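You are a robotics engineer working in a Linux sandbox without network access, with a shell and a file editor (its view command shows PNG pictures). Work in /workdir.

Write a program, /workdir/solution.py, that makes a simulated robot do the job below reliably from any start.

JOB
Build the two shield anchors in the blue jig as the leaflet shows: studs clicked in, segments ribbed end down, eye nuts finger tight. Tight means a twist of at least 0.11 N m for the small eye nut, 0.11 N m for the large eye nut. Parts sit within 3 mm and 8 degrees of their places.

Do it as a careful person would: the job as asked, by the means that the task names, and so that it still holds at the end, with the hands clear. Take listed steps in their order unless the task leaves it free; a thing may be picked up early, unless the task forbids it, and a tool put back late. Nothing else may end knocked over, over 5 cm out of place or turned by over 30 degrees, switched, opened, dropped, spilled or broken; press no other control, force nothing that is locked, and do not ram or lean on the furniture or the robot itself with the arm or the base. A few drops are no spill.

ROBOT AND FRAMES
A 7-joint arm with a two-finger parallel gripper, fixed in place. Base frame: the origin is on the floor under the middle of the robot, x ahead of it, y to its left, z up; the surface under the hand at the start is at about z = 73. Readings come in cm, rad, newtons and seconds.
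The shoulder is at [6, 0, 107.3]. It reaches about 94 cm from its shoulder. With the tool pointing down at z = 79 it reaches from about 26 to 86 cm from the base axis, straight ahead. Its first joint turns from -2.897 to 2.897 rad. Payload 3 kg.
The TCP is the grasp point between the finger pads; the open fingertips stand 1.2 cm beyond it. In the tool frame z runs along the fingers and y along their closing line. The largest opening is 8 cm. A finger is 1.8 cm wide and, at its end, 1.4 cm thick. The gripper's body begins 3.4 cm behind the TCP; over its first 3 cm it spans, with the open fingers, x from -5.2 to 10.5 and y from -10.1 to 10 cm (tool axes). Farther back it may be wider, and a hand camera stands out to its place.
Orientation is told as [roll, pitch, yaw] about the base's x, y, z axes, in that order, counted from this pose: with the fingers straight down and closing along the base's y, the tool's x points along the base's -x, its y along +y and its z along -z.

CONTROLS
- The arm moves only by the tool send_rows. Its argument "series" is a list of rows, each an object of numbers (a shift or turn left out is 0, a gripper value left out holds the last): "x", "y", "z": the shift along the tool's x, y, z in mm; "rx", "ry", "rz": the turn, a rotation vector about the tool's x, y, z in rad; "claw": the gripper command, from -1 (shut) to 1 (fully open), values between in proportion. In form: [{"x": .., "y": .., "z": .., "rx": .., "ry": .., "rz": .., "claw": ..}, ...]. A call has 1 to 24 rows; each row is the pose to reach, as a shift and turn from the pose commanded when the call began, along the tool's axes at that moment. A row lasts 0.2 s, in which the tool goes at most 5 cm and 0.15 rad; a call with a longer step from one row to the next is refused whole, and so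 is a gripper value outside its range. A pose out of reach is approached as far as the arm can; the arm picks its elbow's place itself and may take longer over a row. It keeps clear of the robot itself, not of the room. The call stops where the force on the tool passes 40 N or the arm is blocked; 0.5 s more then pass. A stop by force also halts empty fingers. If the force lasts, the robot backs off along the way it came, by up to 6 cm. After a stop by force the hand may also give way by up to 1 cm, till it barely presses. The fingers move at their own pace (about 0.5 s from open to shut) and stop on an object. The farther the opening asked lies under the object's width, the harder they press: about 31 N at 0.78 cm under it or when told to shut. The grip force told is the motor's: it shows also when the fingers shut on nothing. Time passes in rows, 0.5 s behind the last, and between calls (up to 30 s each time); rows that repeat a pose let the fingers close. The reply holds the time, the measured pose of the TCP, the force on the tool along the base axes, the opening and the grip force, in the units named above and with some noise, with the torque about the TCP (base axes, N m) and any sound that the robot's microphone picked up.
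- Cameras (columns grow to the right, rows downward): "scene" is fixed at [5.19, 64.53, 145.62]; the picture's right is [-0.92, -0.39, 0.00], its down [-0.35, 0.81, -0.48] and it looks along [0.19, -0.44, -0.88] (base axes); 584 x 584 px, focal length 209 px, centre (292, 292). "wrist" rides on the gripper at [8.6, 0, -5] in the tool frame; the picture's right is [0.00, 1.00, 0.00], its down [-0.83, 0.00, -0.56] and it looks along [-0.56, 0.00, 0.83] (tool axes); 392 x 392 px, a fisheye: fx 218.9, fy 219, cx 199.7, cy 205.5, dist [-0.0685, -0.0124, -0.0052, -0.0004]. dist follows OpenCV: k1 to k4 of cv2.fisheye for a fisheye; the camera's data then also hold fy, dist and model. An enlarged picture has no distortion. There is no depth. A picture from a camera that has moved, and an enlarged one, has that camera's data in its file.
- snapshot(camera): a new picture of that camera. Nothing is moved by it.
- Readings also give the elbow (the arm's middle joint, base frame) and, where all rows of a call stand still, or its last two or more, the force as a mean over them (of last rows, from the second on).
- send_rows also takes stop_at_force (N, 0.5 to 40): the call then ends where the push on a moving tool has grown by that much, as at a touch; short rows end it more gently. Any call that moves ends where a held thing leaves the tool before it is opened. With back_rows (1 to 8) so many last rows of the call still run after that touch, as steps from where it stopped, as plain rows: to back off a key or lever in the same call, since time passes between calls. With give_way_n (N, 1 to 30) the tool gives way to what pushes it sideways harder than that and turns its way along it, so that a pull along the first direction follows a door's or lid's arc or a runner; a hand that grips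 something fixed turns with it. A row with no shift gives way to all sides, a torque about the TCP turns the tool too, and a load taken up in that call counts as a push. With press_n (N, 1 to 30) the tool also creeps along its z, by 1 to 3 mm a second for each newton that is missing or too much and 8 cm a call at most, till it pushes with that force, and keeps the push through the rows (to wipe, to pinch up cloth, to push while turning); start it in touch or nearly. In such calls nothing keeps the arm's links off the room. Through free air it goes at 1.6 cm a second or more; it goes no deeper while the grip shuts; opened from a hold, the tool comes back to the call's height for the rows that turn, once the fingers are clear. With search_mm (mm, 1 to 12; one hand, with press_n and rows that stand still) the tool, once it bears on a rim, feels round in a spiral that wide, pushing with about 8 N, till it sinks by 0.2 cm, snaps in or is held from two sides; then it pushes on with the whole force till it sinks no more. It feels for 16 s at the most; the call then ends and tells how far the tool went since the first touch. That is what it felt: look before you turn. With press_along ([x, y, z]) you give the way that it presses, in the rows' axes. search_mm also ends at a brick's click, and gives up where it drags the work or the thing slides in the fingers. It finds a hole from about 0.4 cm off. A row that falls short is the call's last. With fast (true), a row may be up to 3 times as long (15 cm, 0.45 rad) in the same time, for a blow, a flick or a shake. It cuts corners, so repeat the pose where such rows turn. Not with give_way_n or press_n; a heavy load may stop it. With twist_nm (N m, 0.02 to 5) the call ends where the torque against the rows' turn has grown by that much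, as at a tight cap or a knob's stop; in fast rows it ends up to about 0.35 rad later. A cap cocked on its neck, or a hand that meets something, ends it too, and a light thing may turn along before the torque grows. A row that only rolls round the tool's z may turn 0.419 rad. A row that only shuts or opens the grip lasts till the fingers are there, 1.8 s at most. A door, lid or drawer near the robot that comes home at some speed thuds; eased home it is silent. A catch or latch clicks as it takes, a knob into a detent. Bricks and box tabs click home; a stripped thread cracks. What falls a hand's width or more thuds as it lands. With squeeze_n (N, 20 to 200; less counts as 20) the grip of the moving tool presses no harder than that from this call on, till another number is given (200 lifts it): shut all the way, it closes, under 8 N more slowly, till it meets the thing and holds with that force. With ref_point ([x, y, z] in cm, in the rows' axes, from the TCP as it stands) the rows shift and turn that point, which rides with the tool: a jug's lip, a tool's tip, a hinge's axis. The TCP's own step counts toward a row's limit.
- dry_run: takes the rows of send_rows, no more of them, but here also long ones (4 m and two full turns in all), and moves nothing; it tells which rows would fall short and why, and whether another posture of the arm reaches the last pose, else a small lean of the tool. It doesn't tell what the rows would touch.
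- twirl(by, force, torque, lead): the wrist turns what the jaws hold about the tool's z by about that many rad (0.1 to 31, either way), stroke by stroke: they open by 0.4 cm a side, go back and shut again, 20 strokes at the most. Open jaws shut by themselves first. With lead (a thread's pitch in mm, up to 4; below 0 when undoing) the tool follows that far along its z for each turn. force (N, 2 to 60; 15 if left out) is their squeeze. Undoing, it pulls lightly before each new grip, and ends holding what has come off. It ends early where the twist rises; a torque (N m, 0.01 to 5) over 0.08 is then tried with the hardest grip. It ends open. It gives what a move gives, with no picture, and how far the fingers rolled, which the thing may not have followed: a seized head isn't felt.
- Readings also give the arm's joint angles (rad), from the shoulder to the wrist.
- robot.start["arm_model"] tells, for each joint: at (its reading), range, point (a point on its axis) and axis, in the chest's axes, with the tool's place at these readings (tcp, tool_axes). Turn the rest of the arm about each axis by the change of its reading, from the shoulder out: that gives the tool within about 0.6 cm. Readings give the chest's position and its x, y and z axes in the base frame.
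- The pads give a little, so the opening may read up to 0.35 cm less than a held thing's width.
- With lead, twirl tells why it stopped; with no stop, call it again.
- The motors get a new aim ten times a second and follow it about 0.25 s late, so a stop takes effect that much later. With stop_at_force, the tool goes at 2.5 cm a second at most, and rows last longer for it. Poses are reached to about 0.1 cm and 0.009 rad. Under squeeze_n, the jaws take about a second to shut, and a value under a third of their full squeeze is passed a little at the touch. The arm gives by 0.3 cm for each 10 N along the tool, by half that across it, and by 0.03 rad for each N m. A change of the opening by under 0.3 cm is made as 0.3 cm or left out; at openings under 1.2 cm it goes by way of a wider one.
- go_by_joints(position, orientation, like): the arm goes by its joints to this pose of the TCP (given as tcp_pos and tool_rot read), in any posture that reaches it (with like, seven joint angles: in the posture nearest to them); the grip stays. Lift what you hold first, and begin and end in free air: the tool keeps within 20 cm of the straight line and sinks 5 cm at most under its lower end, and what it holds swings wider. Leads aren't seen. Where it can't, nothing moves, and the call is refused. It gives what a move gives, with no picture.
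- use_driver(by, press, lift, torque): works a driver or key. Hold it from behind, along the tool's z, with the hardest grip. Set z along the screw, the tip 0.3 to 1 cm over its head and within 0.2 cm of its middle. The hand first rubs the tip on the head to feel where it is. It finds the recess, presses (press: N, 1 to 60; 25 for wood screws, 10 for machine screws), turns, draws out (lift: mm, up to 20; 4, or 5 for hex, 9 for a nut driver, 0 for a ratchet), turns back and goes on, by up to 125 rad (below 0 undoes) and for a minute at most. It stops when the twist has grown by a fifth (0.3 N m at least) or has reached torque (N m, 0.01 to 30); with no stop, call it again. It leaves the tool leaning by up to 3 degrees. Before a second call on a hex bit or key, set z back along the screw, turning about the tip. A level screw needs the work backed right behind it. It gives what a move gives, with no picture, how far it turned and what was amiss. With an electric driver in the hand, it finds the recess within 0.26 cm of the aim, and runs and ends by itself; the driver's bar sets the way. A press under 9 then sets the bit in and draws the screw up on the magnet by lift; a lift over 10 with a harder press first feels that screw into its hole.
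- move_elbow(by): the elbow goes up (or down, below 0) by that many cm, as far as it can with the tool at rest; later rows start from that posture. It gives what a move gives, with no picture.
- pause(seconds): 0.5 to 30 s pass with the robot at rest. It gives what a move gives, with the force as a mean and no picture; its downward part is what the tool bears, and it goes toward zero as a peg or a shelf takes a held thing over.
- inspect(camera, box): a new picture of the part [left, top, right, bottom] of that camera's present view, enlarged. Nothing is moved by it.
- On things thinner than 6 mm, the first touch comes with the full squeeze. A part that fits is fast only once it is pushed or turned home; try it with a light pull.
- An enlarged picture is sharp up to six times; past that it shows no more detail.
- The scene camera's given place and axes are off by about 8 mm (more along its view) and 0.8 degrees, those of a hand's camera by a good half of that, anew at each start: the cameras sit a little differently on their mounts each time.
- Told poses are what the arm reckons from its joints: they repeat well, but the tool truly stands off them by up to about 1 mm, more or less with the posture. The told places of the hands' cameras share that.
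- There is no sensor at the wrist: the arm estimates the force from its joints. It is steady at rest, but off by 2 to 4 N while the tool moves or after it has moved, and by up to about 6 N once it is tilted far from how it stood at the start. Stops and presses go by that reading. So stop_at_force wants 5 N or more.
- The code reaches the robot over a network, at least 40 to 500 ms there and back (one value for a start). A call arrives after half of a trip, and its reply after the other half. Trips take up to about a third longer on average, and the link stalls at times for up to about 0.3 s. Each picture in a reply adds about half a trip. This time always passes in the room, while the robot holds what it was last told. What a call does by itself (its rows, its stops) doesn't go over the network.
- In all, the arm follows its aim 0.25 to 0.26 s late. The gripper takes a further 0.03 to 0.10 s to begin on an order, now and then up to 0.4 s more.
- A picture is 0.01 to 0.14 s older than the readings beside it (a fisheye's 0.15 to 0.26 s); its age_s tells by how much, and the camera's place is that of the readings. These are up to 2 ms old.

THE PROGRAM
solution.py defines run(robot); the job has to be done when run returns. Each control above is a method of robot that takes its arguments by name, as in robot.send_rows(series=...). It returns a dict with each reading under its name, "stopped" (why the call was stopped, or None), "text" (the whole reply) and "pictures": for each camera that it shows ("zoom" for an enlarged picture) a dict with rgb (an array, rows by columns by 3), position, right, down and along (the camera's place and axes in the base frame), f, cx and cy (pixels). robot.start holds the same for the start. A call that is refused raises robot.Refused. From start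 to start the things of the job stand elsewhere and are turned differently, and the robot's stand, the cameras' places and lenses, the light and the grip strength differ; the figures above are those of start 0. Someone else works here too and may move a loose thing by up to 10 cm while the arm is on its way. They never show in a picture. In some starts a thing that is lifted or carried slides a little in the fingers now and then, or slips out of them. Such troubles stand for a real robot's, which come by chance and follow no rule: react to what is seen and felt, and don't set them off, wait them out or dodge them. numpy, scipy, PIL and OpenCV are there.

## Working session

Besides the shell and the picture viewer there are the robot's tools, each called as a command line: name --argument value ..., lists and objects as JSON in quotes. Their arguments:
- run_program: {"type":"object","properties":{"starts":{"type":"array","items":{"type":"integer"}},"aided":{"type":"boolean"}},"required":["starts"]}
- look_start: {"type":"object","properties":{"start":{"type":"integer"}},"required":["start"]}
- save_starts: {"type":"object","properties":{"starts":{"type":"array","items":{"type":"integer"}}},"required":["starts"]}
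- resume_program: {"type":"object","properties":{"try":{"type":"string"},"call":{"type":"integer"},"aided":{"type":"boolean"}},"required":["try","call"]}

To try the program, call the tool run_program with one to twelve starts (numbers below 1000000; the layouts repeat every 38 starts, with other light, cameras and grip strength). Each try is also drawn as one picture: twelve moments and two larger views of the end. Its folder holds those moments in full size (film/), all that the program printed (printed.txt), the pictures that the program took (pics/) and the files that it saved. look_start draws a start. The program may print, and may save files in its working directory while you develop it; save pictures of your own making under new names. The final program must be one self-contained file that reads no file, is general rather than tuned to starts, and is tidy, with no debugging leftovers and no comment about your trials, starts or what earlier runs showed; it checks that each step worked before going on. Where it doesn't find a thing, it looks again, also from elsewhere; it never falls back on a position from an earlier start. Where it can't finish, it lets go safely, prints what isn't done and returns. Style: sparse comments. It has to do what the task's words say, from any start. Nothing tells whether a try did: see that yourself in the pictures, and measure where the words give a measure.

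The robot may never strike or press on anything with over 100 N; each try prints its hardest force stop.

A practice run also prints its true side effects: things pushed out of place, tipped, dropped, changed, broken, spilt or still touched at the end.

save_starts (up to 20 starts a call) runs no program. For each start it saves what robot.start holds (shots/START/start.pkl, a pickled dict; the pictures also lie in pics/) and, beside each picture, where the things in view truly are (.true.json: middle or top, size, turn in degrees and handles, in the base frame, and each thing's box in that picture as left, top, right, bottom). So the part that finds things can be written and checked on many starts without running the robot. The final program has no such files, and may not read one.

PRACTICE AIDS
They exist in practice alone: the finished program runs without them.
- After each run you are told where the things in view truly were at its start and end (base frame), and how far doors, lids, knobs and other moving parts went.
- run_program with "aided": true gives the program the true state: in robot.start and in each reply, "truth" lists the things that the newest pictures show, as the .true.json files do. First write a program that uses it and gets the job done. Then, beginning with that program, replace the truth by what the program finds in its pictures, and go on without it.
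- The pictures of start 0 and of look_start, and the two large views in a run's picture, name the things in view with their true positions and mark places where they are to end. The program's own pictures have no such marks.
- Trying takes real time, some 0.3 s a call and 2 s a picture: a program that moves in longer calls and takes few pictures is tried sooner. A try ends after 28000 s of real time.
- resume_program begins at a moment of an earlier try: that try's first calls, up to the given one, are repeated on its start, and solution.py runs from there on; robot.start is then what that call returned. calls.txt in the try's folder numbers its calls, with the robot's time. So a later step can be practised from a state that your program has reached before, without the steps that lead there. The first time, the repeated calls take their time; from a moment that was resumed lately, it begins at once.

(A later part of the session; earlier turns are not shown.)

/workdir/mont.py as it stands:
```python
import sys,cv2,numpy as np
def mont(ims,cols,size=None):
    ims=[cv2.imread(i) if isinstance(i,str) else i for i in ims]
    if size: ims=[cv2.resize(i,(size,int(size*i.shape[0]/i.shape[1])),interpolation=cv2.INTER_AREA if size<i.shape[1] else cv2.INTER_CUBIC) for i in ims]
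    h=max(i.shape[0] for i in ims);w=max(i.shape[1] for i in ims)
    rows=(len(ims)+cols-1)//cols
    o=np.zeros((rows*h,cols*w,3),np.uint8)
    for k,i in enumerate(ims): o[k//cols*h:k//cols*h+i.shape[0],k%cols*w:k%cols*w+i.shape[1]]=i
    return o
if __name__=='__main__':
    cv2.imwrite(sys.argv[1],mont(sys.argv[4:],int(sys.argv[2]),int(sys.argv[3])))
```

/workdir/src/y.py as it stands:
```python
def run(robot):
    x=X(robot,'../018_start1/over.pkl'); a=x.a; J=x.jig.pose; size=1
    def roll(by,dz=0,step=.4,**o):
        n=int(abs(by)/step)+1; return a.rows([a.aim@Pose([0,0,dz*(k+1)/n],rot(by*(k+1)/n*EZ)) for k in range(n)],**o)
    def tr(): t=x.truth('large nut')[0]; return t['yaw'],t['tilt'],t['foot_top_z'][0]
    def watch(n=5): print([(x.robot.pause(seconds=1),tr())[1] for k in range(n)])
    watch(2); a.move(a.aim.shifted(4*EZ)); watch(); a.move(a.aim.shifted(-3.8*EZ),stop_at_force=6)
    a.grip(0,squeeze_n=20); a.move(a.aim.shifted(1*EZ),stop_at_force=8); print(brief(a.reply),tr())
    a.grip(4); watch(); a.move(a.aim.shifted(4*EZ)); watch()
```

```bash
cd /workdir && ls && wc -l src/*.py && cat mk.sh last.sh
```

```text
__pycache__
build.sh
ds.py
last.sh
lib.py
m1.py
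m2.py
m3.py
m4.py
m5.py
meas.py
mk.sh
mont.py
off.py
pics
runs
s2.py
shots
show.py
solution.py
src
start0
survey.py
t1.py
t2.py
t3.py
t4.py
t5.py
tmp
  271 src/a_geom.py
  113 src/b_models.py
   76 src/c_kin.py
  264 src/d_vision.py
   76 src/e_arm.py
  125 src/f_find.py
   76 src/x1.py
   81 src/x2.py
   46 src/xdev.py
   49 src/xlib.py
    9 src/y.py
 1186 total
#!/bin/bash
cat src/[a-w]_*.py src/xdev.py > lib.py; cat lib.py src/x2.py src/y.py > solution.py; python -m py_compile solution.py
#!/bin/bash
# montage of the dumps of the newest run: last.sh cols size [glob]
d=$(ls -d runs/* | sort | tail -1); python mont.py tmp/a.png ${1:-4} ${2:-392} $d/d/${3:-*}; echo $d
```

```bash
cd /workdir && cat src/a_geom.py src/b_models.py
```

```text
"""Builds two shield anchors in the blue jig. Lengths are in cm, angles in rad."""
import functools
import itertools

import cv2
import numpy as np
from scipy import ndimage
from scipy.optimize import least_squares
from scipy.spatial.transform import Rotation

DEG = np.pi / 180
EX, EY, EZ = np.eye(3)


# ---------------------------------------------------------------- poses

def rot(vector):
    return cv2.Rodrigues(np.asarray(vector, float))[0]


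def rotvec(matrix):
    return Rotation.from_matrix(matrix).as_rotvec()


def norm(v):
    return np.linalg.norm(v, axis=-1)


def unit(v):
    return v / np.maximum(norm(v), 1e-9)[..., None]


def heading(angle):
    return np.stack([np.cos(angle), np.sin(angle), np.zeros_like(angle)], -1)


def wrap(angle):
    return (angle + np.pi) % (2 * np.pi) - np.pi


def angle_between(a, b):
    return np.arccos(np.clip(unit(a) @ unit(b), -1, 1))


def turn_onto(a, b):
    axis = np.cross(a, b)
    if norm(axis) < 1e-6:
        axis = np.cross(a, EX if abs(a[0]) < 0.9 else EY)
    return rot(unit(axis) * angle_between(a, b))


class Pose:
    def __init__(self, p=(0, 0, 0), R=None):
        self.p = np.array(p, float)
        self.R = np.eye(3) if R is None else R

    def __matmul__(self, other):
        return Pose(self.p + self.R @ other.p, self.R @ other.R)

    def __call__(self, points):
        return np.asarray(points) @ self.R.T + self.p

    def local(self, points):
        return (np.asarray(points) - self.p) @ self.R

    def inv(self):
        return Pose(-self.R.T @ self.p, self.R.T)

    def shifted(self, by):
        return Pose(self.p + by, self.R)

    def turned(self, R, about=None):
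        about = self.p if about is None else about
        return Pose(about + R @ (self.p - about), R @ self.R)

    def toward(self, other, part):
        return Pose(self.p + part * (other.p - self.p),
                    self.R @ rot(part * rotvec(self.R.T @ other.R)))

    @property
    def z(self):
        return self.R[:, 2]


# ---------------------------------------------------------------- solids
# Each solid gives its signed distance and its edges (points, tangents) as seen from an eye.

def line_samples(a, b, step):
    a, b = np.asarray(a, float), np.asarray(b, float)
    n = max(1, int(round(norm(b - a) / step)))
    return a + np.outer((np.arange(n) + 0.5) / n, b - a), np.tile(unit(b - a), (n, 1))


def join(pieces):
    return tuple(np.concatenate(column) for column in zip(*pieces))


class Lathe:
    """An anticlockwise (radius, height, crease) profile swept about z by +-half from +x."""
    CELL = 0.02

    def __init__(self, profile, half=np.pi, at=(0, 0, 0), step=0.25):
        self.profile = np.array(profile, float)
        self.half, self.at, self.step = half, np.array(at, float), step
        corners = self.profile[:, :2]
        self.sides = list(zip(corners, np.roll(corners, -1, 0)))
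        pieces = []
        for r, z, crease in self.profile:
            if crease:
                n = int(max(8, 2 * half * r / step * crease))
                a = ((np.arange(n) + 0.5) / n * 2 - 1) * half
                pieces.append((r * heading(a) + z * EZ, heading(a + np.pi / 2)))
        if half < np.pi:
            for a, b in self.sides:
                if norm(b - a) > 0.25:
                    pieces += [self.meridian(a, b, s * half) for s in (-1, 1)]
        self.creases = join(pieces)
        self.low = corners[:, 1].min() - 1
        size = (corners.max(0) - [0, self.low] + 1) / self.CELL
        mask = np.zeros((int(size[1]), int(size[0])), np.uint8)
        cv2.fillPoly(mask, [np.round((corners - [0, self.low]) / self.CELL).astype(np.int32)], 1)
        edt = ndimage.distance_transform_edt
        self.field = ((edt(1 - mask) - np.maximum(edt(mask) - 1, 0)) * self.CELL).astype('f4')

    def meridian(self, a, b, angle):
        u = heading(angle)
        step = self.step * (1.5 if norm(b - a) > 1.5 else 0.6)
        return line_samples(a[0] * u + a[1] * EZ, b[0] * u + b[1] * EZ, step)

    def edges(self, eye):
        eye = eye - self.at
        pieces = [self.creases]
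        rho, phi = np.hypot(*eye[:2]) + 1e-6, np.arctan2(eye[1], eye[0])
        for a, b in self.sides:
            if b[1] - a[1] > 0.25:
                c = (a[0] + (b[0] - a[0]) / (b[1] - a[1]) * (eye[2] - a[1])) / rho
                if abs(c) < 1:
                    angles = wrap(phi + np.arccos(c) * np.array([-1, 1]))
                    pieces += [self.meridian(a, b, x) for x in angles if abs(x) <= self.half]
        points, tangents = join(pieces)
        return points + self.at, tangents

    def distance(self, points):
        x, y, z = (points[..., k] - self.at[k] for k in range(3))
        r = np.sqrt(x * x + y * y)
        rows, cols = self.field.shape
        i = np.clip((z - self.low) / self.CELL + 0.5, 0, rows - 1).astype(int)
        j = np.minimum(r / self.CELL + 0.5, cols - 1).astype(int)
        d = self.field[i, j]
        if self.half < np.pi:
            d = np.maximum(d, np.abs(y) * np.cos(self.half) - x * np.sin(self.half))
        return d

    def surface(self, step):
        points = []
        for a, b in self.sides:
            for r, z in np.linspace(a, b, int(norm(b - a) / step) + 1, endpoint=False):
                angles = np.linspace(-self.half, self.half, int(2 * self.half * r / step) + 2)
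                points.append(r * heading(angles) + z * EZ + self.at)
        return np.concatenate(points)


class Hoop:
    """A torus in the xz plane that reaches +-half from its top."""

    def __init__(self, radius, tube, height, half):
        self.radius, self.tube, self.height, self.half = radius, tube, height, half

    def spine(self, step):
        a = np.linspace(-self.half, self.half, int(2 * self.half * self.radius / step) + 2)
        out = np.stack([np.sin(a), 0 * a, np.cos(a)], -1)
        return self.radius * out + self.height * EZ, out

    def edges(self, eye):
        centres, out = self.spine(0.3)
        along = np.cross(EY, out)
        v = eye - centres
        v -= along * np.sum(v * along, -1, keepdims=True)
        a = np.minimum(self.tube / norm(v), 1)[:, None]
        side = np.sqrt(1 - a * a) * np.cross(along, unit(v))
        normals = np.concatenate([a * unit(v) + side, a * unit(v) - side])
        points = np.tile(centres, (2, 1)) + self.tube * normals
        return points, unit(np.cross(normals, eye - points))

    def distance(self, points):
        x, y, z = points[..., 0], points[..., 1], points[..., 2] - self.height
        d = np.sqrt((np.sqrt(x * x + z * z) - self.radius) ** 2 + y * y) - self.tube
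        return np.maximum(d, np.abs(x) * np.cos(self.half) - z * np.sin(self.half))

    def surface(self, step):
        centres, out = self.spine(step)
        return np.concatenate([centres + self.tube * (np.cos(a) * out + np.sin(a) * EY)
                               for a in np.arange(8) * np.pi / 4])


class Box:
    def __init__(self, low, high, step=0.6):
        self.low, self.high, self.step = np.array(low, float), np.array(high, float), step
        self.corners = np.where(list(np.ndindex(2, 2, 2)), self.high, self.low)

    def creases(self):
        return join([line_samples(self.corners[k], self.corners[k + bit], self.step)
                     for k in range(8) for bit in (1, 2, 4) if not k & bit])

    def edges(self, eye):
        return self.creases

    def distance(self, points):
        d = np.maximum(self.low - points, points - self.high)
        return np.maximum(np.maximum(d[..., 0], d[..., 1]), d[..., 2])

    def surface(self, step):
        axes = [np.linspace(a, b, int((b - a) / step) + 2) for a, b in zip(self.low, self.high)]
        faces = [np.meshgrid(*axes[:k], axes[k][[0, -1]], *axes[k + 1:]) for k in range(3)]
        return np.concatenate([np.stack(pair, -1).reshape(-1, 3) for pair in faces])


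class Shape:
    def __init__(self, kind, solids, **dims):
        self.kind, self.solids = kind, solids
        self.__dict__.update(dims)
        self.points = np.concatenate([s.surface(0.25) for s in solids])
        self.middle = (self.points.min(0) + self.points.max(0)) / 2
        self.reach = norm(self.points - self.middle).max()

    def distance(self, points):
        return np.minimum.reduce([s.distance(points) for s in self.solids])

    def hides(self, points, eye, margin=-0.012):
        """Which points are hidden from the eye by this shape (all in its own frame)."""
        rays = unit(eye - points)
        nearest = np.sum((self.middle - points) * rays, -1)
        chord = (self.reach + 0.5) ** 2 - norm(self.middle - points) ** 2 + nearest ** 2
        half = np.sqrt(np.maximum(chord, 0))
        first = np.maximum(nearest - half, 0.05)
        last = np.minimum(nearest + half, norm(eye - points))
        hit = np.flatnonzero(last > first)
        steps = np.linspace(0, 1, 40) ** np.where(first[hit] > 0.05, 1, 2)[:, None]
        t = first[hit, None] + steps * (last - first)[hit, None]
        hidden = np.zeros(len(points), bool)
        if len(hit):
            hidden[hit] = self.distance(points[hit, None] + t[..., None] * rays[hit, None]).min(1) < margin
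        return hidden

    def edges(self, eye):
        points, tangents = join([s.edges(eye) for s in self.solids])
        seen = ~self.hides(points, eye)
        return points[seen], tangents[seen]


class Body:
    def __init__(self, shape, pose, score=0.0):
        self.shape, self.pose, self.score = shape, pose, score

    @property
    def middle(self):
        return self.pose(self.shape.middle)

    @property
    def points(self):
        return self.pose(self.shape.points)

    def turned(self, vector, about=None):
        return Body(self.shape, self.pose.turned(rot(vector), self.middle if about is None else about))

    def distance(self, points):
        return self.shape.distance(self.pose.local(points))

    def hides(self, points, eye, margin):
        return self.shape.hides(self.pose.local(points), self.pose.local(eye), margin)


# ---------------------------------------------------------------- the things of the job

TABLE_Z = 73.0
BENCH_X, BENCH_Y = (-44, 58), (-25, 34)
CUP_X = (-6.5, 6.5)
CUP_TOP = 4.9
BOARD_TOP = 0.9
RACK_TOP = 2.7
SLOTS_X = (1.5, -3.5, -8.5)
SIZES = ("small", "large")


def make_parts(size):
    r = (0.8, 1.0)[size]
    tall, long = (10.8, 12.3)[size], (7.4, 8.6)[size]
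    inner, outer = r + 0.04, 1.5 * r + 0.22

    def part(kind, finish, solids, **dims):
        return Shape(kind, solids, size=size, finish=finish, name=f"{SIZES[size]} {kind}", **dims)

    def ring(kind, finish, hole, rim, height, bevel):
        profile = [(hole, bevel, 1), (rim, bevel, 1), (rim, height - bevel, 1), (hole, height - bevel, 1)]
        if kind == "ferrule":
            profile[:1] = [(hole, height - 0.3, 1), (rim - 0.14, height - 0.3, 0), (rim - 0.14, bevel, 1)]
        return part(kind, finish, [Lathe(profile)], rim=rim, height=height)

    stud = Lathe([(0, 0, 0), (1.5 * r, 0, 1), (1.5 * r - 0.17, 1.6, 1), (r, 1.6, 0), (r, tall - 0.2, 0), (r - 0.15, tall, 2), (0, tall, 0)])
    segment = Lathe([(inner + 0.2, 0, 1), (outer, 0, 1), (outer, 3.25, 0), (outer + 0.16, 3.45, 0),
                     (outer + 0.16, 3.65, 1), (outer, 3.65, 0), (outer, long - 0.62, 0.6),
                     (outer - 0.22, long, 1.5), (inner, long, 1.5), (inner, 0.8, 0)], 54 * DEG)
    collar = Lathe([(r, 0.04, 1), (2.2 * r, 0.04, 1), (2.2 * r, 1.6 * r - 0.04, 1), (r, 1.6 * r - 0.04, 1)])
    parts = [part("stud", "bronze", [stud], rim=r, height=tall),
             part("segment", "bronze", [segment], rim=outer, height=long, inner=inner),
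             ring("band", "black", outer + 0.05, outer + 0.21, 1.0, 0.03),
             ring("ferrule", "steel", r + 0.055, outer + 0.19, 1.2, 0.01),
             ring("washer", "bronze", r + 0.05, outer + 0.58, 0.3, 0.04),
             part("eye nut", "bronze", [collar, Hoop(2.9 * r, 0.8 * r, 3.56 * r, 2.3)], rim=2.2 * r,
                  height=7.26 * r, unit=r)]
    return {p.kind: p for p in parts}


def make_jig():
    solids = [Box((-11, -4, 0), (11, 4, 1.3))]
    for x, r in zip(CUP_X, (2.3, 2.6)):
        solids.append(Lathe([(r - 0.86, 1.3, 0), (r, 1.3, 1), (r, CUP_TOP, 1), (r - 0.7, CUP_TOP, 1),
                             (r - 0.86, CUP_TOP - 0.14, 1)], at=(x, 0, 0), step=0.35))
    return Shape("jig", solids)


def make_board(size):
    block, rack = (2.2, 2.5)[size], (1.3, 1.4)[size]
    ends = (1.9, 2.25)[size]
    return Shape("board", [Box((-11.5, -11, 0), (11.5, 11, BOARD_TOP)),
                           Box((-8.5 - ends, 8 - rack, BOARD_TOP), (1.5 + ends, 8 + rack, RACK_TOP)),
                           Box((7.5 - block, 8 - block, BOARD_TOP), (7.5 + block, 8 + block, RACK_TOP))])


class Drawing(Shape):
    """A shape that is recognised by the given lines alone."""

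    def __init__(self, kind, solids, lines, step):
        super().__init__(kind, solids)
        self.lines = join([line_samples(a, b, step) for a, b in lines])

    def edges(self, eye):
        return self.lines


def finger_edges(opening):
    lines = [((0.88, 0.96, -0.45), (0.88, 0.96, 0.85)), ((0.8, 0.84, -0.53), (-0.8, 0.84, -0.53)),
             ((-0.88, 0.1, -0.53), (-0.88, 0.75, -0.53)), ((0.88, 0.1, 1.01), (0.88, 0.85, 1.01)),
             ((0.88, 0.88, -0.6), (0.88, 1.6, -1.7))] + opening / 2 * EY
    return Drawing("fingers", [Box((-1, -1, -1), (1, 1, 1))], [*lines, *lines * (1, -1, 1)], 0.07)


def make_leaflet():
    """It is drawn lying in its xy plane, with the middle of its lower edge at the origin."""
    lines = [((x, 0.8, 0), (x, 27, 0)) for x in (-21, -20.2, -6.73, 6.73, 20.2, 21)]
    lines += [((-20.2, y, 0), (20.2, y, 0)) for y in (0, 0.8, 9.55, 18.3, 27.05, 30.1)]
    return Drawing("leaflet", [Box((-21, 0, -0.3), (21, 30.1, 0))], lines, 1.5)


def make_chest():
    """The chest of drawers beside the table, from the near corner of its top."""
    lines = [((0, 0, 0), (-25, 0, 0)), ((0, 0, 0), (0, 25, 0))]
    return Drawing("chest", [Box((-30, 0, -20), (0, 42, 0)), Box((-30, 8, 0), (-4, 42, 40))], lines, 1.0)


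class Hand(Shape):
    """The gripper as boxes in the tool frame, its fingers swept from one opening to another."""
    BODY = [Box((-2.1, -10.3, -6.5), (2.1, 10.3, -3.4)), Box((-3.0, -10.3, -12.3), (3.0, 10.3, -6.0)),
            Box((-5.3, -1.7, -8.2), (0, 1.7, -4.1)), Box((6.8, -1.8, -8.4), (10.7, 1.8, -4.3)),
            Box((0, -1, -9.8), (8, 1, -6.5)), Box((-4.5, -8.8, -15.6), (4.5, 4.5, -10.3))]
    FINGER = [((-0.9, 0, -0.6), (0.9, 1.45, 1.2)), ((-1.0, 0.8, -1.4), (1.0, 2.15, -0.55)),
              ((-1.05, 1.3, -3.4), (1.05, 2.65, -1.4))]

    def __init__(self, opening, shut=None):
        shut = opening if shut is None else shut
        self.fingers = []
        for low, high in self.FINGER:
            ends = np.array([low + shut / 2 * EY, high + opening / 2 * EY])
            self.fingers += [Box(x.min(0), x.max(0)) for x in (ends, ends * (1, -1, 1))]
        self.kind, self.solids = "hand", self.fingers
        self.middle, self.reach = np.array([0, 0, -1.0]), opening / 2 + 3.6


PARTS = [make_parts(size) for size in (0, 1)]
BOARDS = [make_board(size) for size in (0, 1)]
JIG = make_jig()
LEAFLET = make_leaflet()
CHEST = make_chest()
```

```bash
cd /workdir && cat src/c_kin.py src/d_vision.py
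```

```text
# ---------------------------------------------------------------- arm kinematics

TOOL_DOWN = np.diag([-1.0, 1.0, -1.0])


def tool_axes(yaw, lean=0.0):
    """Fingers down, then leant by lean to point along the heading yaw; the camera trails."""
    return rot(yaw * EZ) @ rot(-lean * EY) @ TOOL_DOWN


class Kinematics:
    STRETCHED = 0.62

    def __init__(self, start):
        model = start["arm_model"]
        chest = Pose(start["chest position"], np.array(start["chest axes"]).T)
        self.at = np.array(model["at"])
        self.points = chest(model["point"])
        self.axes = unit(np.array(model["axis"]) @ chest.R.T)
        self.tool = chest @ Pose(model["tcp"], rot(rotvec(np.array(model["tool_axes"]).T)))
        self.low, self.high = (np.array(model["range"]) + [0.1, -0.1]).T
        self.low[3] = self.STRETCHED
        self.shoulder = self.points[0]
        self.cross = np.array([np.cross(np.eye(3), a) for a in self.axes])

    def bearing(self, point):
        return np.arctan2(point[1] - self.shoulder[1], point[0] - self.shoulder[0])

    def radius(self, point):
        return norm(point[..., :2] - self.shoulder[:2])

    def forward(self, q):
        """Tool points, tool axes, joint points and joint axes for rows of joint angles."""
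        d = (q - self.at)[..., None, None]
        turns = np.eye(3) + np.sin(d) * self.cross + (1 - np.cos(d)) * (self.cross @ self.cross)
        R, p = np.tile(np.eye(3), (len(q), 1, 1)), np.tile(self.shoulder, (len(q), 1))
        points, axes = [], []
        for k, link in enumerate(np.diff([*self.points, self.tool.p], axis=0)):
            points.append(p)
            axes.append(R @ self.axes[k])
            R = R @ turns[:, k]
            p = p + R @ link
        return p, R @ self.tool.R, np.stack(points, 1), np.stack(axes, 1)

    def solve(self, poses, seeds, relax=0.0, rounds=14):
        """Joint angles near the seeds that reach the poses, and which of them do."""
        goal_p, goal_R = np.array([x.p for x in poses]), np.array([x.R for x in poses])
        q = np.array(seeds, float)
        for k in range(rounds + 1):
            p, R, points, axes = self.forward(q)
            error = np.c_[(goal_p - p) / 30, rotvec(goal_R @ R.transpose(0, 2, 1))]
            if k == rounds or (not relax and norm(error).max() < 1e-3):
                return q, norm(error) < 3e-3
            Jt = np.concatenate([np.cross(axes, p[:, None] - points) / 30, axes], -1)
            J = Jt.transpose(0, 2, 1)
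            drift = -q * [0, 0, 1, 0, 0.1, 0, 0] * relax * (k < rounds - 6)
            rest = error[..., None] - J @ drift[..., None]
            step = drift + (Jt @ np.linalg.solve(J @ Jt + 2e-3 * np.eye(6), rest))[..., 0]
            step *= np.minimum(1, 0.6 / (np.abs(step).max(1, keepdims=True) + 1e-9))
            q = np.clip(q + step, self.low, self.high)

    def strain(self, q):
        room = np.minimum(q - self.low, self.high - q)
        return (q ** 2 @ [0, 0, 0.6, 0, 0.06, 0, 0] + 0.02 * (q[..., 6] + 0.8) ** 2
                + 4 * np.sum(np.maximum(0.3 - room, 0) ** 2, -1))

    def postures(self, poses):
        """The easiest elbow-up posture for each pose and its strain (inf if out of reach)."""
        wrists = [(0, 1.0, 0.6), (0, 1.0, -2.2), (1.7, 0.8, -2.0), (-1.7, 0.8, 0.9), (1.7, 0.8, 0.9),
                  (-1.7, 0.8, -2.0)]
        seeds = [(self.bearing(x.p), 0.5, 0, 1.8, *w) for x in poses for w in wrists]
        q, ok = self.solve([x for x in poses for _ in wrists], seeds, 0.4, 22)
        strain = np.where(ok & (np.abs(q[:, 2]) < 0.9), self.strain(q), np.inf).reshape(len(poses), -1)
        return q.reshape(len(poses), -1, 7)[np.arange(len(poses)), strain.argmin(1)], strain.min(1)


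# ---------------------------------------------------------------- pictures and model fitting

class Picture:
    BINS = 8
    OUTSIDE = 255

    def __init__(self, data, mount=Pose(), fingers=None):
        axes = np.array([data["right"], data["down"], data["along"]]).T
        self.told = Pose(data["position"], rot(rotvec(axes)))
        self.pose = self.told @ mount
        self.f, self.centre = data["f"], np.array([data["cx"], data["cy"]]) - 0.5
        self.fisheye = data["dist"] if data.get("model") == "fisheye" else None
        self.rgb = np.asarray(data["rgb"])
        self.size = np.array(self.rgb.shape[1::-1])
        self.fingers = fingers

    def pixels(self, points, pose=None):
        v = (pose or self.pose).local(points)
        if self.fisheye is None:
            return v[..., :2] / np.maximum(v[..., 2:], 0.1) * self.f + self.centre
        off = np.minimum(np.arctan2(norm(v[..., :2]), v[..., 2]), 1.4)
        off = off * np.polyval([*self.fisheye[::-1], 1], off * off)
        return unit(v[..., :2]) * off[..., None] * self.f + self.centre

    def shows(self, points, border=4):
        pixels = self.pixels(points)
        return np.all((pixels > border) & (pixels < self.size - 1 - border), -1)

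    def scale(self, point):
        return self.f / max(self.pose.local(point)[2], 1)

    def tones(self):
        """Log brightness and two log colour ratios."""
        smooth = cv2.GaussianBlur(self.rgb.astype('f4'), (0, 0), 0.8)
        tones = np.log(smooth + 25) @ np.float32([[0.3, 0.5, 0.2], [2, -2, 0], [0, 1.5, -1.5]]).T
        tones[..., 1:] = cv2.GaussianBlur(tones[..., 1:], (0, 0), 0.9)
        return tones

    def gradient(self):
        gx, gy = (cv2.Sobel(self.tones, -1, *order, scale=1 / 8) for order in ((1, 0), (0, 1)))
        a, b = np.sum(gx * gx - gy * gy, -1), 2 * np.sum(gx * gy, -1)
        return np.sqrt(np.hypot(a, b)), np.arctan2(b, a) / 2

    def grain(self):
        return max(float(np.percentile(self.gradient[0], 35)), 0.0025)

    def gaps(self):
        """For each edge direction, the distance to the nearest such edge in quarter pixels."""
        strength, angle = self.gradient
        strength = np.maximum(strength - 0.5 * cv2.GaussianBlur(strength, (0, 0), 3), 0) / self.grain
        dx, dy = (np.int16(30 * strength * f(angle)) for f in (np.cos, np.sin))
        edge = cv2.Canny(dx, dy, 45, 110, L2gradient=True) > 0
        gaps = np.full((self.BINS, *edge.shape), self.OUTSIDE, np.uint8)
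        for k in range(self.BINS):
            alike = edge & (np.cos(2 * (angle - k * np.pi / self.BINS)) > np.cos(42 * DEG))
            gap = cv2.distanceTransform(np.uint8(~alike), cv2.DIST_L2, 3)
            gaps[k, 2:-2, 2:-2] = 4 * np.minimum(gap, 63)[2:-2, 2:-2]
        return gaps

    def blank(self, bodies):
        """Keeps the edges of these bodies, of which only a board's base counts as ground, out of the votes."""
        mask = np.zeros(self.rgb.shape[:2], np.uint8)
        for body in bodies:
            for solid in body.shape.solids[body.shape.kind == "board":]:
                points = body.pose(solid.surface(max(0.5, body.shape.reach / 10)))
                points = points[self.pose.local(points)[:, 2] > 2]
                if len(points):
                    cv2.fillConvexPoly(mask, cv2.convexHull(np.int32(self.pixels(points))), 1)
        self.gaps[:, cv2.dilate(mask, np.ones((5, 5))) > 0] = self.OUTSIDE

    def colour(self, body, others=()):
        """The body's brightness against the whole picture, and its warmth."""
        points = body.points[::len(body.shape.points) // 150 + 1]
        points = points[self.shows(points) & self.clear(points, [body, *others])]
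        if not len(points):
            return None
        tones = np.median(self.sample(self.tones, self.pixels(points)[None])[0], axis=0)
        return tones[0] - np.median(self.tones[::8, ::8, 0]), tones[1] + tones[2]

    def sample(self, image, pixels):
        return cv2.remap(image, np.float32(pixels), None, cv2.INTER_LINEAR, borderMode=cv2.BORDER_REPLICATE)

    def normals(self, points, tangents):
        along = unit(self.pixels(points + 0.01 * tangents) - self.pixels(points))
        return along[:, ::-1] * (1, -1)

    def clear(self, points, others):
        seen = np.ones(len(points), bool)
        for other in others:
            seen &= ~other.hides(points, self.pose.p, -0.06)
        if self.fingers:
            seen &= ~self.fingers.hides(points, self.pose.p, 0.04)
        return seen

    def outline(self, body, others=()):
        points, tangents = body.shape.edges(body.pose.local(self.pose.p))
        points, tangents = body.pose(points), tangents @ body.pose.R.T
        seen = self.clear(points, others)
        return points[seen], tangents[seen]

    def match(self, points, tangents, reach):
        """Pixels to the nearest good edge across each tangent, its quality, and pixels per cm of shift."""
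        pixels, normals = self.pixels(points), self.normals(points, tangents)
        reach = max(2.0, reach * self.scale(points.mean(0)))
        steps = np.arange(-np.ceil(2 * reach) - 2, np.ceil(2 * reach) + 2.1, 0.5)
        line = pixels[:, None] + normals[:, None] * steps[:, None]
        along = normals[:, None, ::-1] * (1, -1)
        profile = sum(self.sample(self.tones, line + k * along) for k in (-3, -1.5, 0, 1.5, 3)) / 5
        slope = norm(profile[:, 2:] - profile[:, :-2])
        left, mid, right, steps = slope[:, :-2], slope[:, 1:-1], slope[:, 2:], steps[2:-2]
        quality = ((mid > left) & (mid >= right)) * mid ** 2 / (mid ** 2 + (2.5 * self.grain) ** 2)
        best = np.argmax(quality * mid ** 0.3 * np.exp(-0.5 * (steps / reach) ** 2), 1)
        at = np.arange(len(best)), best
        offsets = steps[best] + np.clip(0.25 * (right - left)[at] / ((2 * mid - left - right)[at] + 1e-9), -1, 1)
        gain = np.stack([np.sum((self.pixels(points + 0.01 * e) - pixels) * normals, 1) for e in np.eye(3)], 1)
        return offsets, quality[at], gain * 100

    def votes(self, points, tangents, shifts, blur):
        """Edge support for the points at each shift, and how many of them lie in the picture."""
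        normals = self.normals(points, tangents)
        bins = np.round(np.arctan2(normals[:, 1], normals[:, 0]) * self.BINS / np.pi).astype('i4') % self.BINS
        x, y, z = np.float32(self.pose.local(points)).T[:, None] + np.float32(shifts @ self.pose.R).T[..., None]
        zoom = np.float32(self.f) / np.maximum(z, 1)
        width, height = map(int, self.size)
        cols = np.clip(x * zoom + np.float32(self.centre[0] + 0.5), 0, width - 1).astype('i4')
        rows = np.clip(y * zoom + np.float32(self.centre[1] + 0.5), 0, height - 1).astype('i4')
        gaps = self.gaps.take((bins * height + rows) * width + cols)
        sigma = 4 * max(1.0, blur * self.scale(points.mean(0)))
        worth = np.exp(-0.5 * (np.arange(256, dtype='f4') / np.float32(sigma)) ** 2)
        worth[self.OUTSIDE] = 0
        return worth.take(gaps).sum(1), np.sum(gaps != self.OUTSIDE, 1)


def grid(reach, step):
    axes = [np.arange(-round(r / step), round(r / step) + 1) * step for r in reach]
    return np.stack(np.meshgrid(*axes, indexing='ij'), -1).reshape(-1, len(reach))


def thin(points, tangents, count):
    keep = np.linspace(0, len(points) - 1, min(count, len(points))).astype(int)
    return points[keep], tangents[keep]


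def slide(body, pictures, shifts, blur, others=(), count=90):
    """The body at the shift that the pictures' edges support best."""
    votes, seen = np.zeros(len(shifts)), np.full(len(shifts), 0.15 * count)
    for picture in pictures:
        points, tangents = picture.outline(body, others)
        near = picture.shows(points, -norm(shifts).max() * picture.scale(body.middle))
        if near.sum() > 8:
            more = picture.votes(*thin(points[near], tangents[near], count), shifts, blur)
            votes, seen = votes + more[0], seen + more[1]
    best = np.argmax(votes / seen)
    return Body(body.shape, body.pose.shifted(shifts[best]), (votes / seen)[best])


def edge_rows(picture, points, tangents, reach):
    """Robustly weighted least-squares terms of the edges in one picture, and their agreement."""
    offsets, quality, gain = picture.match(points, tangents, reach)
    scale = picture.scale(points.mean(0))
    sigma = max(0.7, 0.5 * reach * scale)
    weight = np.sqrt(quality / (1 + (offsets / sigma) ** 2) * min(1, 50 / len(points))) / sigma
    agreement = quality * np.exp(-0.5 * (offsets / max(0.9, 0.02 * scale)) ** 2)
    return gain * weight[:, None], offsets * weight, agreement


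def fit(body, pictures, spread, others=(), reach=0.25, axes=np.eye(3)):
    """Fits the pose to the edges. Spread is its prior error: shifts and turns along the given axes."""
    prior, pose = body.pose, body.pose
    frame = np.kron(np.eye(2), axes.T) / np.array(spread)[:, None]
    slack = np.zeros((len(pictures), 3))
    stiffness = np.repeat([25.0] * (len(pictures) - 1) + [100.0], 3)
    for k, part in enumerate((1, 1, 0.6, 0.6, 0.35, 0.2, 0.1, 0.1)):
        if k % 3 == 0:
            outlines = [picture.outline(Body(body.shape, pose), others) for picture in pictures]
            outlines = [(pose.local(points), tangents @ pose.R) for points, tangents in outlines]
        middle = pose(body.shape.middle)
        rows = [np.c_[frame, np.zeros((6, slack.size))], np.c_[np.zeros((slack.size, 6)), np.diag(stiffness)]]
        goals = [frame @ np.r_[body.middle - middle, rotvec(prior.R @ pose.R.T)], -stiffness * slack.ravel()]
        agreement = [np.zeros(10)]
        for n, (picture, (points, tangents)) in enumerate(zip(pictures, outlines)):
            points, tangents = pose(points) + slack[n], tangents @ pose.R.T
            inside = picture.shows(points)
            if inside.sum() > 8:
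                gain, offsets, agree = edge_rows(picture, points[inside], tangents[inside], max(reach * part, 0.03))
                rows.append(np.c_[gain, np.cross(points[inside] - middle, gain), np.kron(np.eye(len(slack))[n], gain)])
                goals.append(offsets)
                agreement.append(agree)
        A, b = np.concatenate(rows), np.concatenate(goals)
        step = np.linalg.solve(A.T @ A, A.T @ b)
        pose = pose.turned(rot(step[3:6]), middle).shifted(step[:3])
        slack += step[6:].reshape(-1, 3)
    return Body(body.shape, pose, np.concatenate(agreement).mean())


def best_of(bodies):
    return max(bodies, key=lambda body: body.score)


def calibrate(jig, jig_pictures, finger_pictures):
    """The wrist camera's true pose on its told one, and the jig, from views of the jig and the fingers."""
    targets = [(p, jig, 1.6) for p in jig_pictures]
    targets += [(p, Body(finger_edges(opening), p.fingers.pose), 1.2) for p, opening in finger_pictures]
    mount, pose, slack = Pose(), jig.pose, np.zeros((len(targets), 3))
    for picture, _ in finger_pictures:
        picture.fingers = None

    def placed(body):
        return Body(JIG, pose) if body is jig else body

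    def adjust(terms):
        nonlocal mount, pose, slack
        spread = np.array([1.0] * 3 + [0.015] * 3 + [5, 5, 0.3, 0.002, 0.002, 0.1])
        stiffness = np.repeat([16.0 if body is jig else 60.0 for _, body, _ in targets], 3)
        rows = [np.diag(np.r_[1 / spread, stiffness])]
        error = np.r_[mount.p, rotvec(mount.R), pose.p - jig.pose.p, rotvec(pose.R @ jig.pose.R.T)]
        trust = 1 / np.sqrt(1 + np.repeat(norm(slack), 3) ** 2 * (stiffness / 3) ** 2)
        rows[0][12:] *= trust[:, None]
        goals = [-np.r_[error / spread, stiffness * trust * slack.ravel()]]
        for n, ((picture, body, _), (points, gain, offsets)) in enumerate(zip(targets, terms)):
            turned = gain @ picture.pose.R
            of_jig = np.c_[gain, np.cross(points - pose.p, gain)] * (body is jig)
            rows.append(np.c_[-turned, -np.cross(picture.pose.local(points), turned), of_jig,
                              np.kron(np.eye(len(slack))[n], gain)])
            goals.append(offsets)
        A, b = np.concatenate(rows), np.concatenate(goals)
        step = np.linalg.solve(A.T @ A, A.T @ b)
        mount = mount @ Pose(step[:3], rot(step[3:6]))
        pose = pose.turned(rot(step[9:12])).shifted(step[6:9])
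        slack = slack + step[12:].reshape(-1, 3)
        for picture, _, _ in targets:
            picture.pose = picture.told @ mount

    for wide in (1, 0.5, 0.2):
        for n, (picture, body, far) in enumerate(targets):
            step = wide * far / 12
            shifts = grid((wide * far, wide * far, wide * far / 3), step) * (1, 1, 4)
            shifts = shifts @ turn_onto(EZ, body.pose.p - picture.pose.p).T
            slack[n] = slide(placed(body), [picture], shifts, step).pose.p - placed(body).pose.p
        for reach in (0.2, 0.15, 0.1, 0.06, 0.04, 0.03):
            terms, scores = [], []
            for n, (picture, body, _) in enumerate(targets):
                points, tangents = body.shape.edges(placed(body).pose.local(picture.pose.p))
                points, tangents = placed(body).pose(points) + slack[n], tangents @ placed(body).pose.R.T
                inside = picture.shows(points)
                gain, offsets, agreement = edge_rows(picture, points[inside], tangents[inside], reach)
                terms.append((points[inside], gain, offsets))
                scores.append(agreement.mean())
            adjust(terms)
    DEBUG['cal'] = slack, scores
    return mount, Body(JIG, pose, np.median(scores) * (np.median(norm(slack)) < 0.15))


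def search(guesses, pictures, shifts, spread, others=(), axes=np.eye(3), keep=3):
    """Slides each guess over the shifts, and fits the most promising ones."""
    step = np.sort(norm(shifts - shifts[0]))[1]
    found = sorted((slide(guess, pictures, shifts, 0.6 * step, others) for guess in guesses), key=lambda b: -b.score)
    return best_of(fit(body, pictures, spread, others, 1.2 * step, axes) for body in found[:keep])
```

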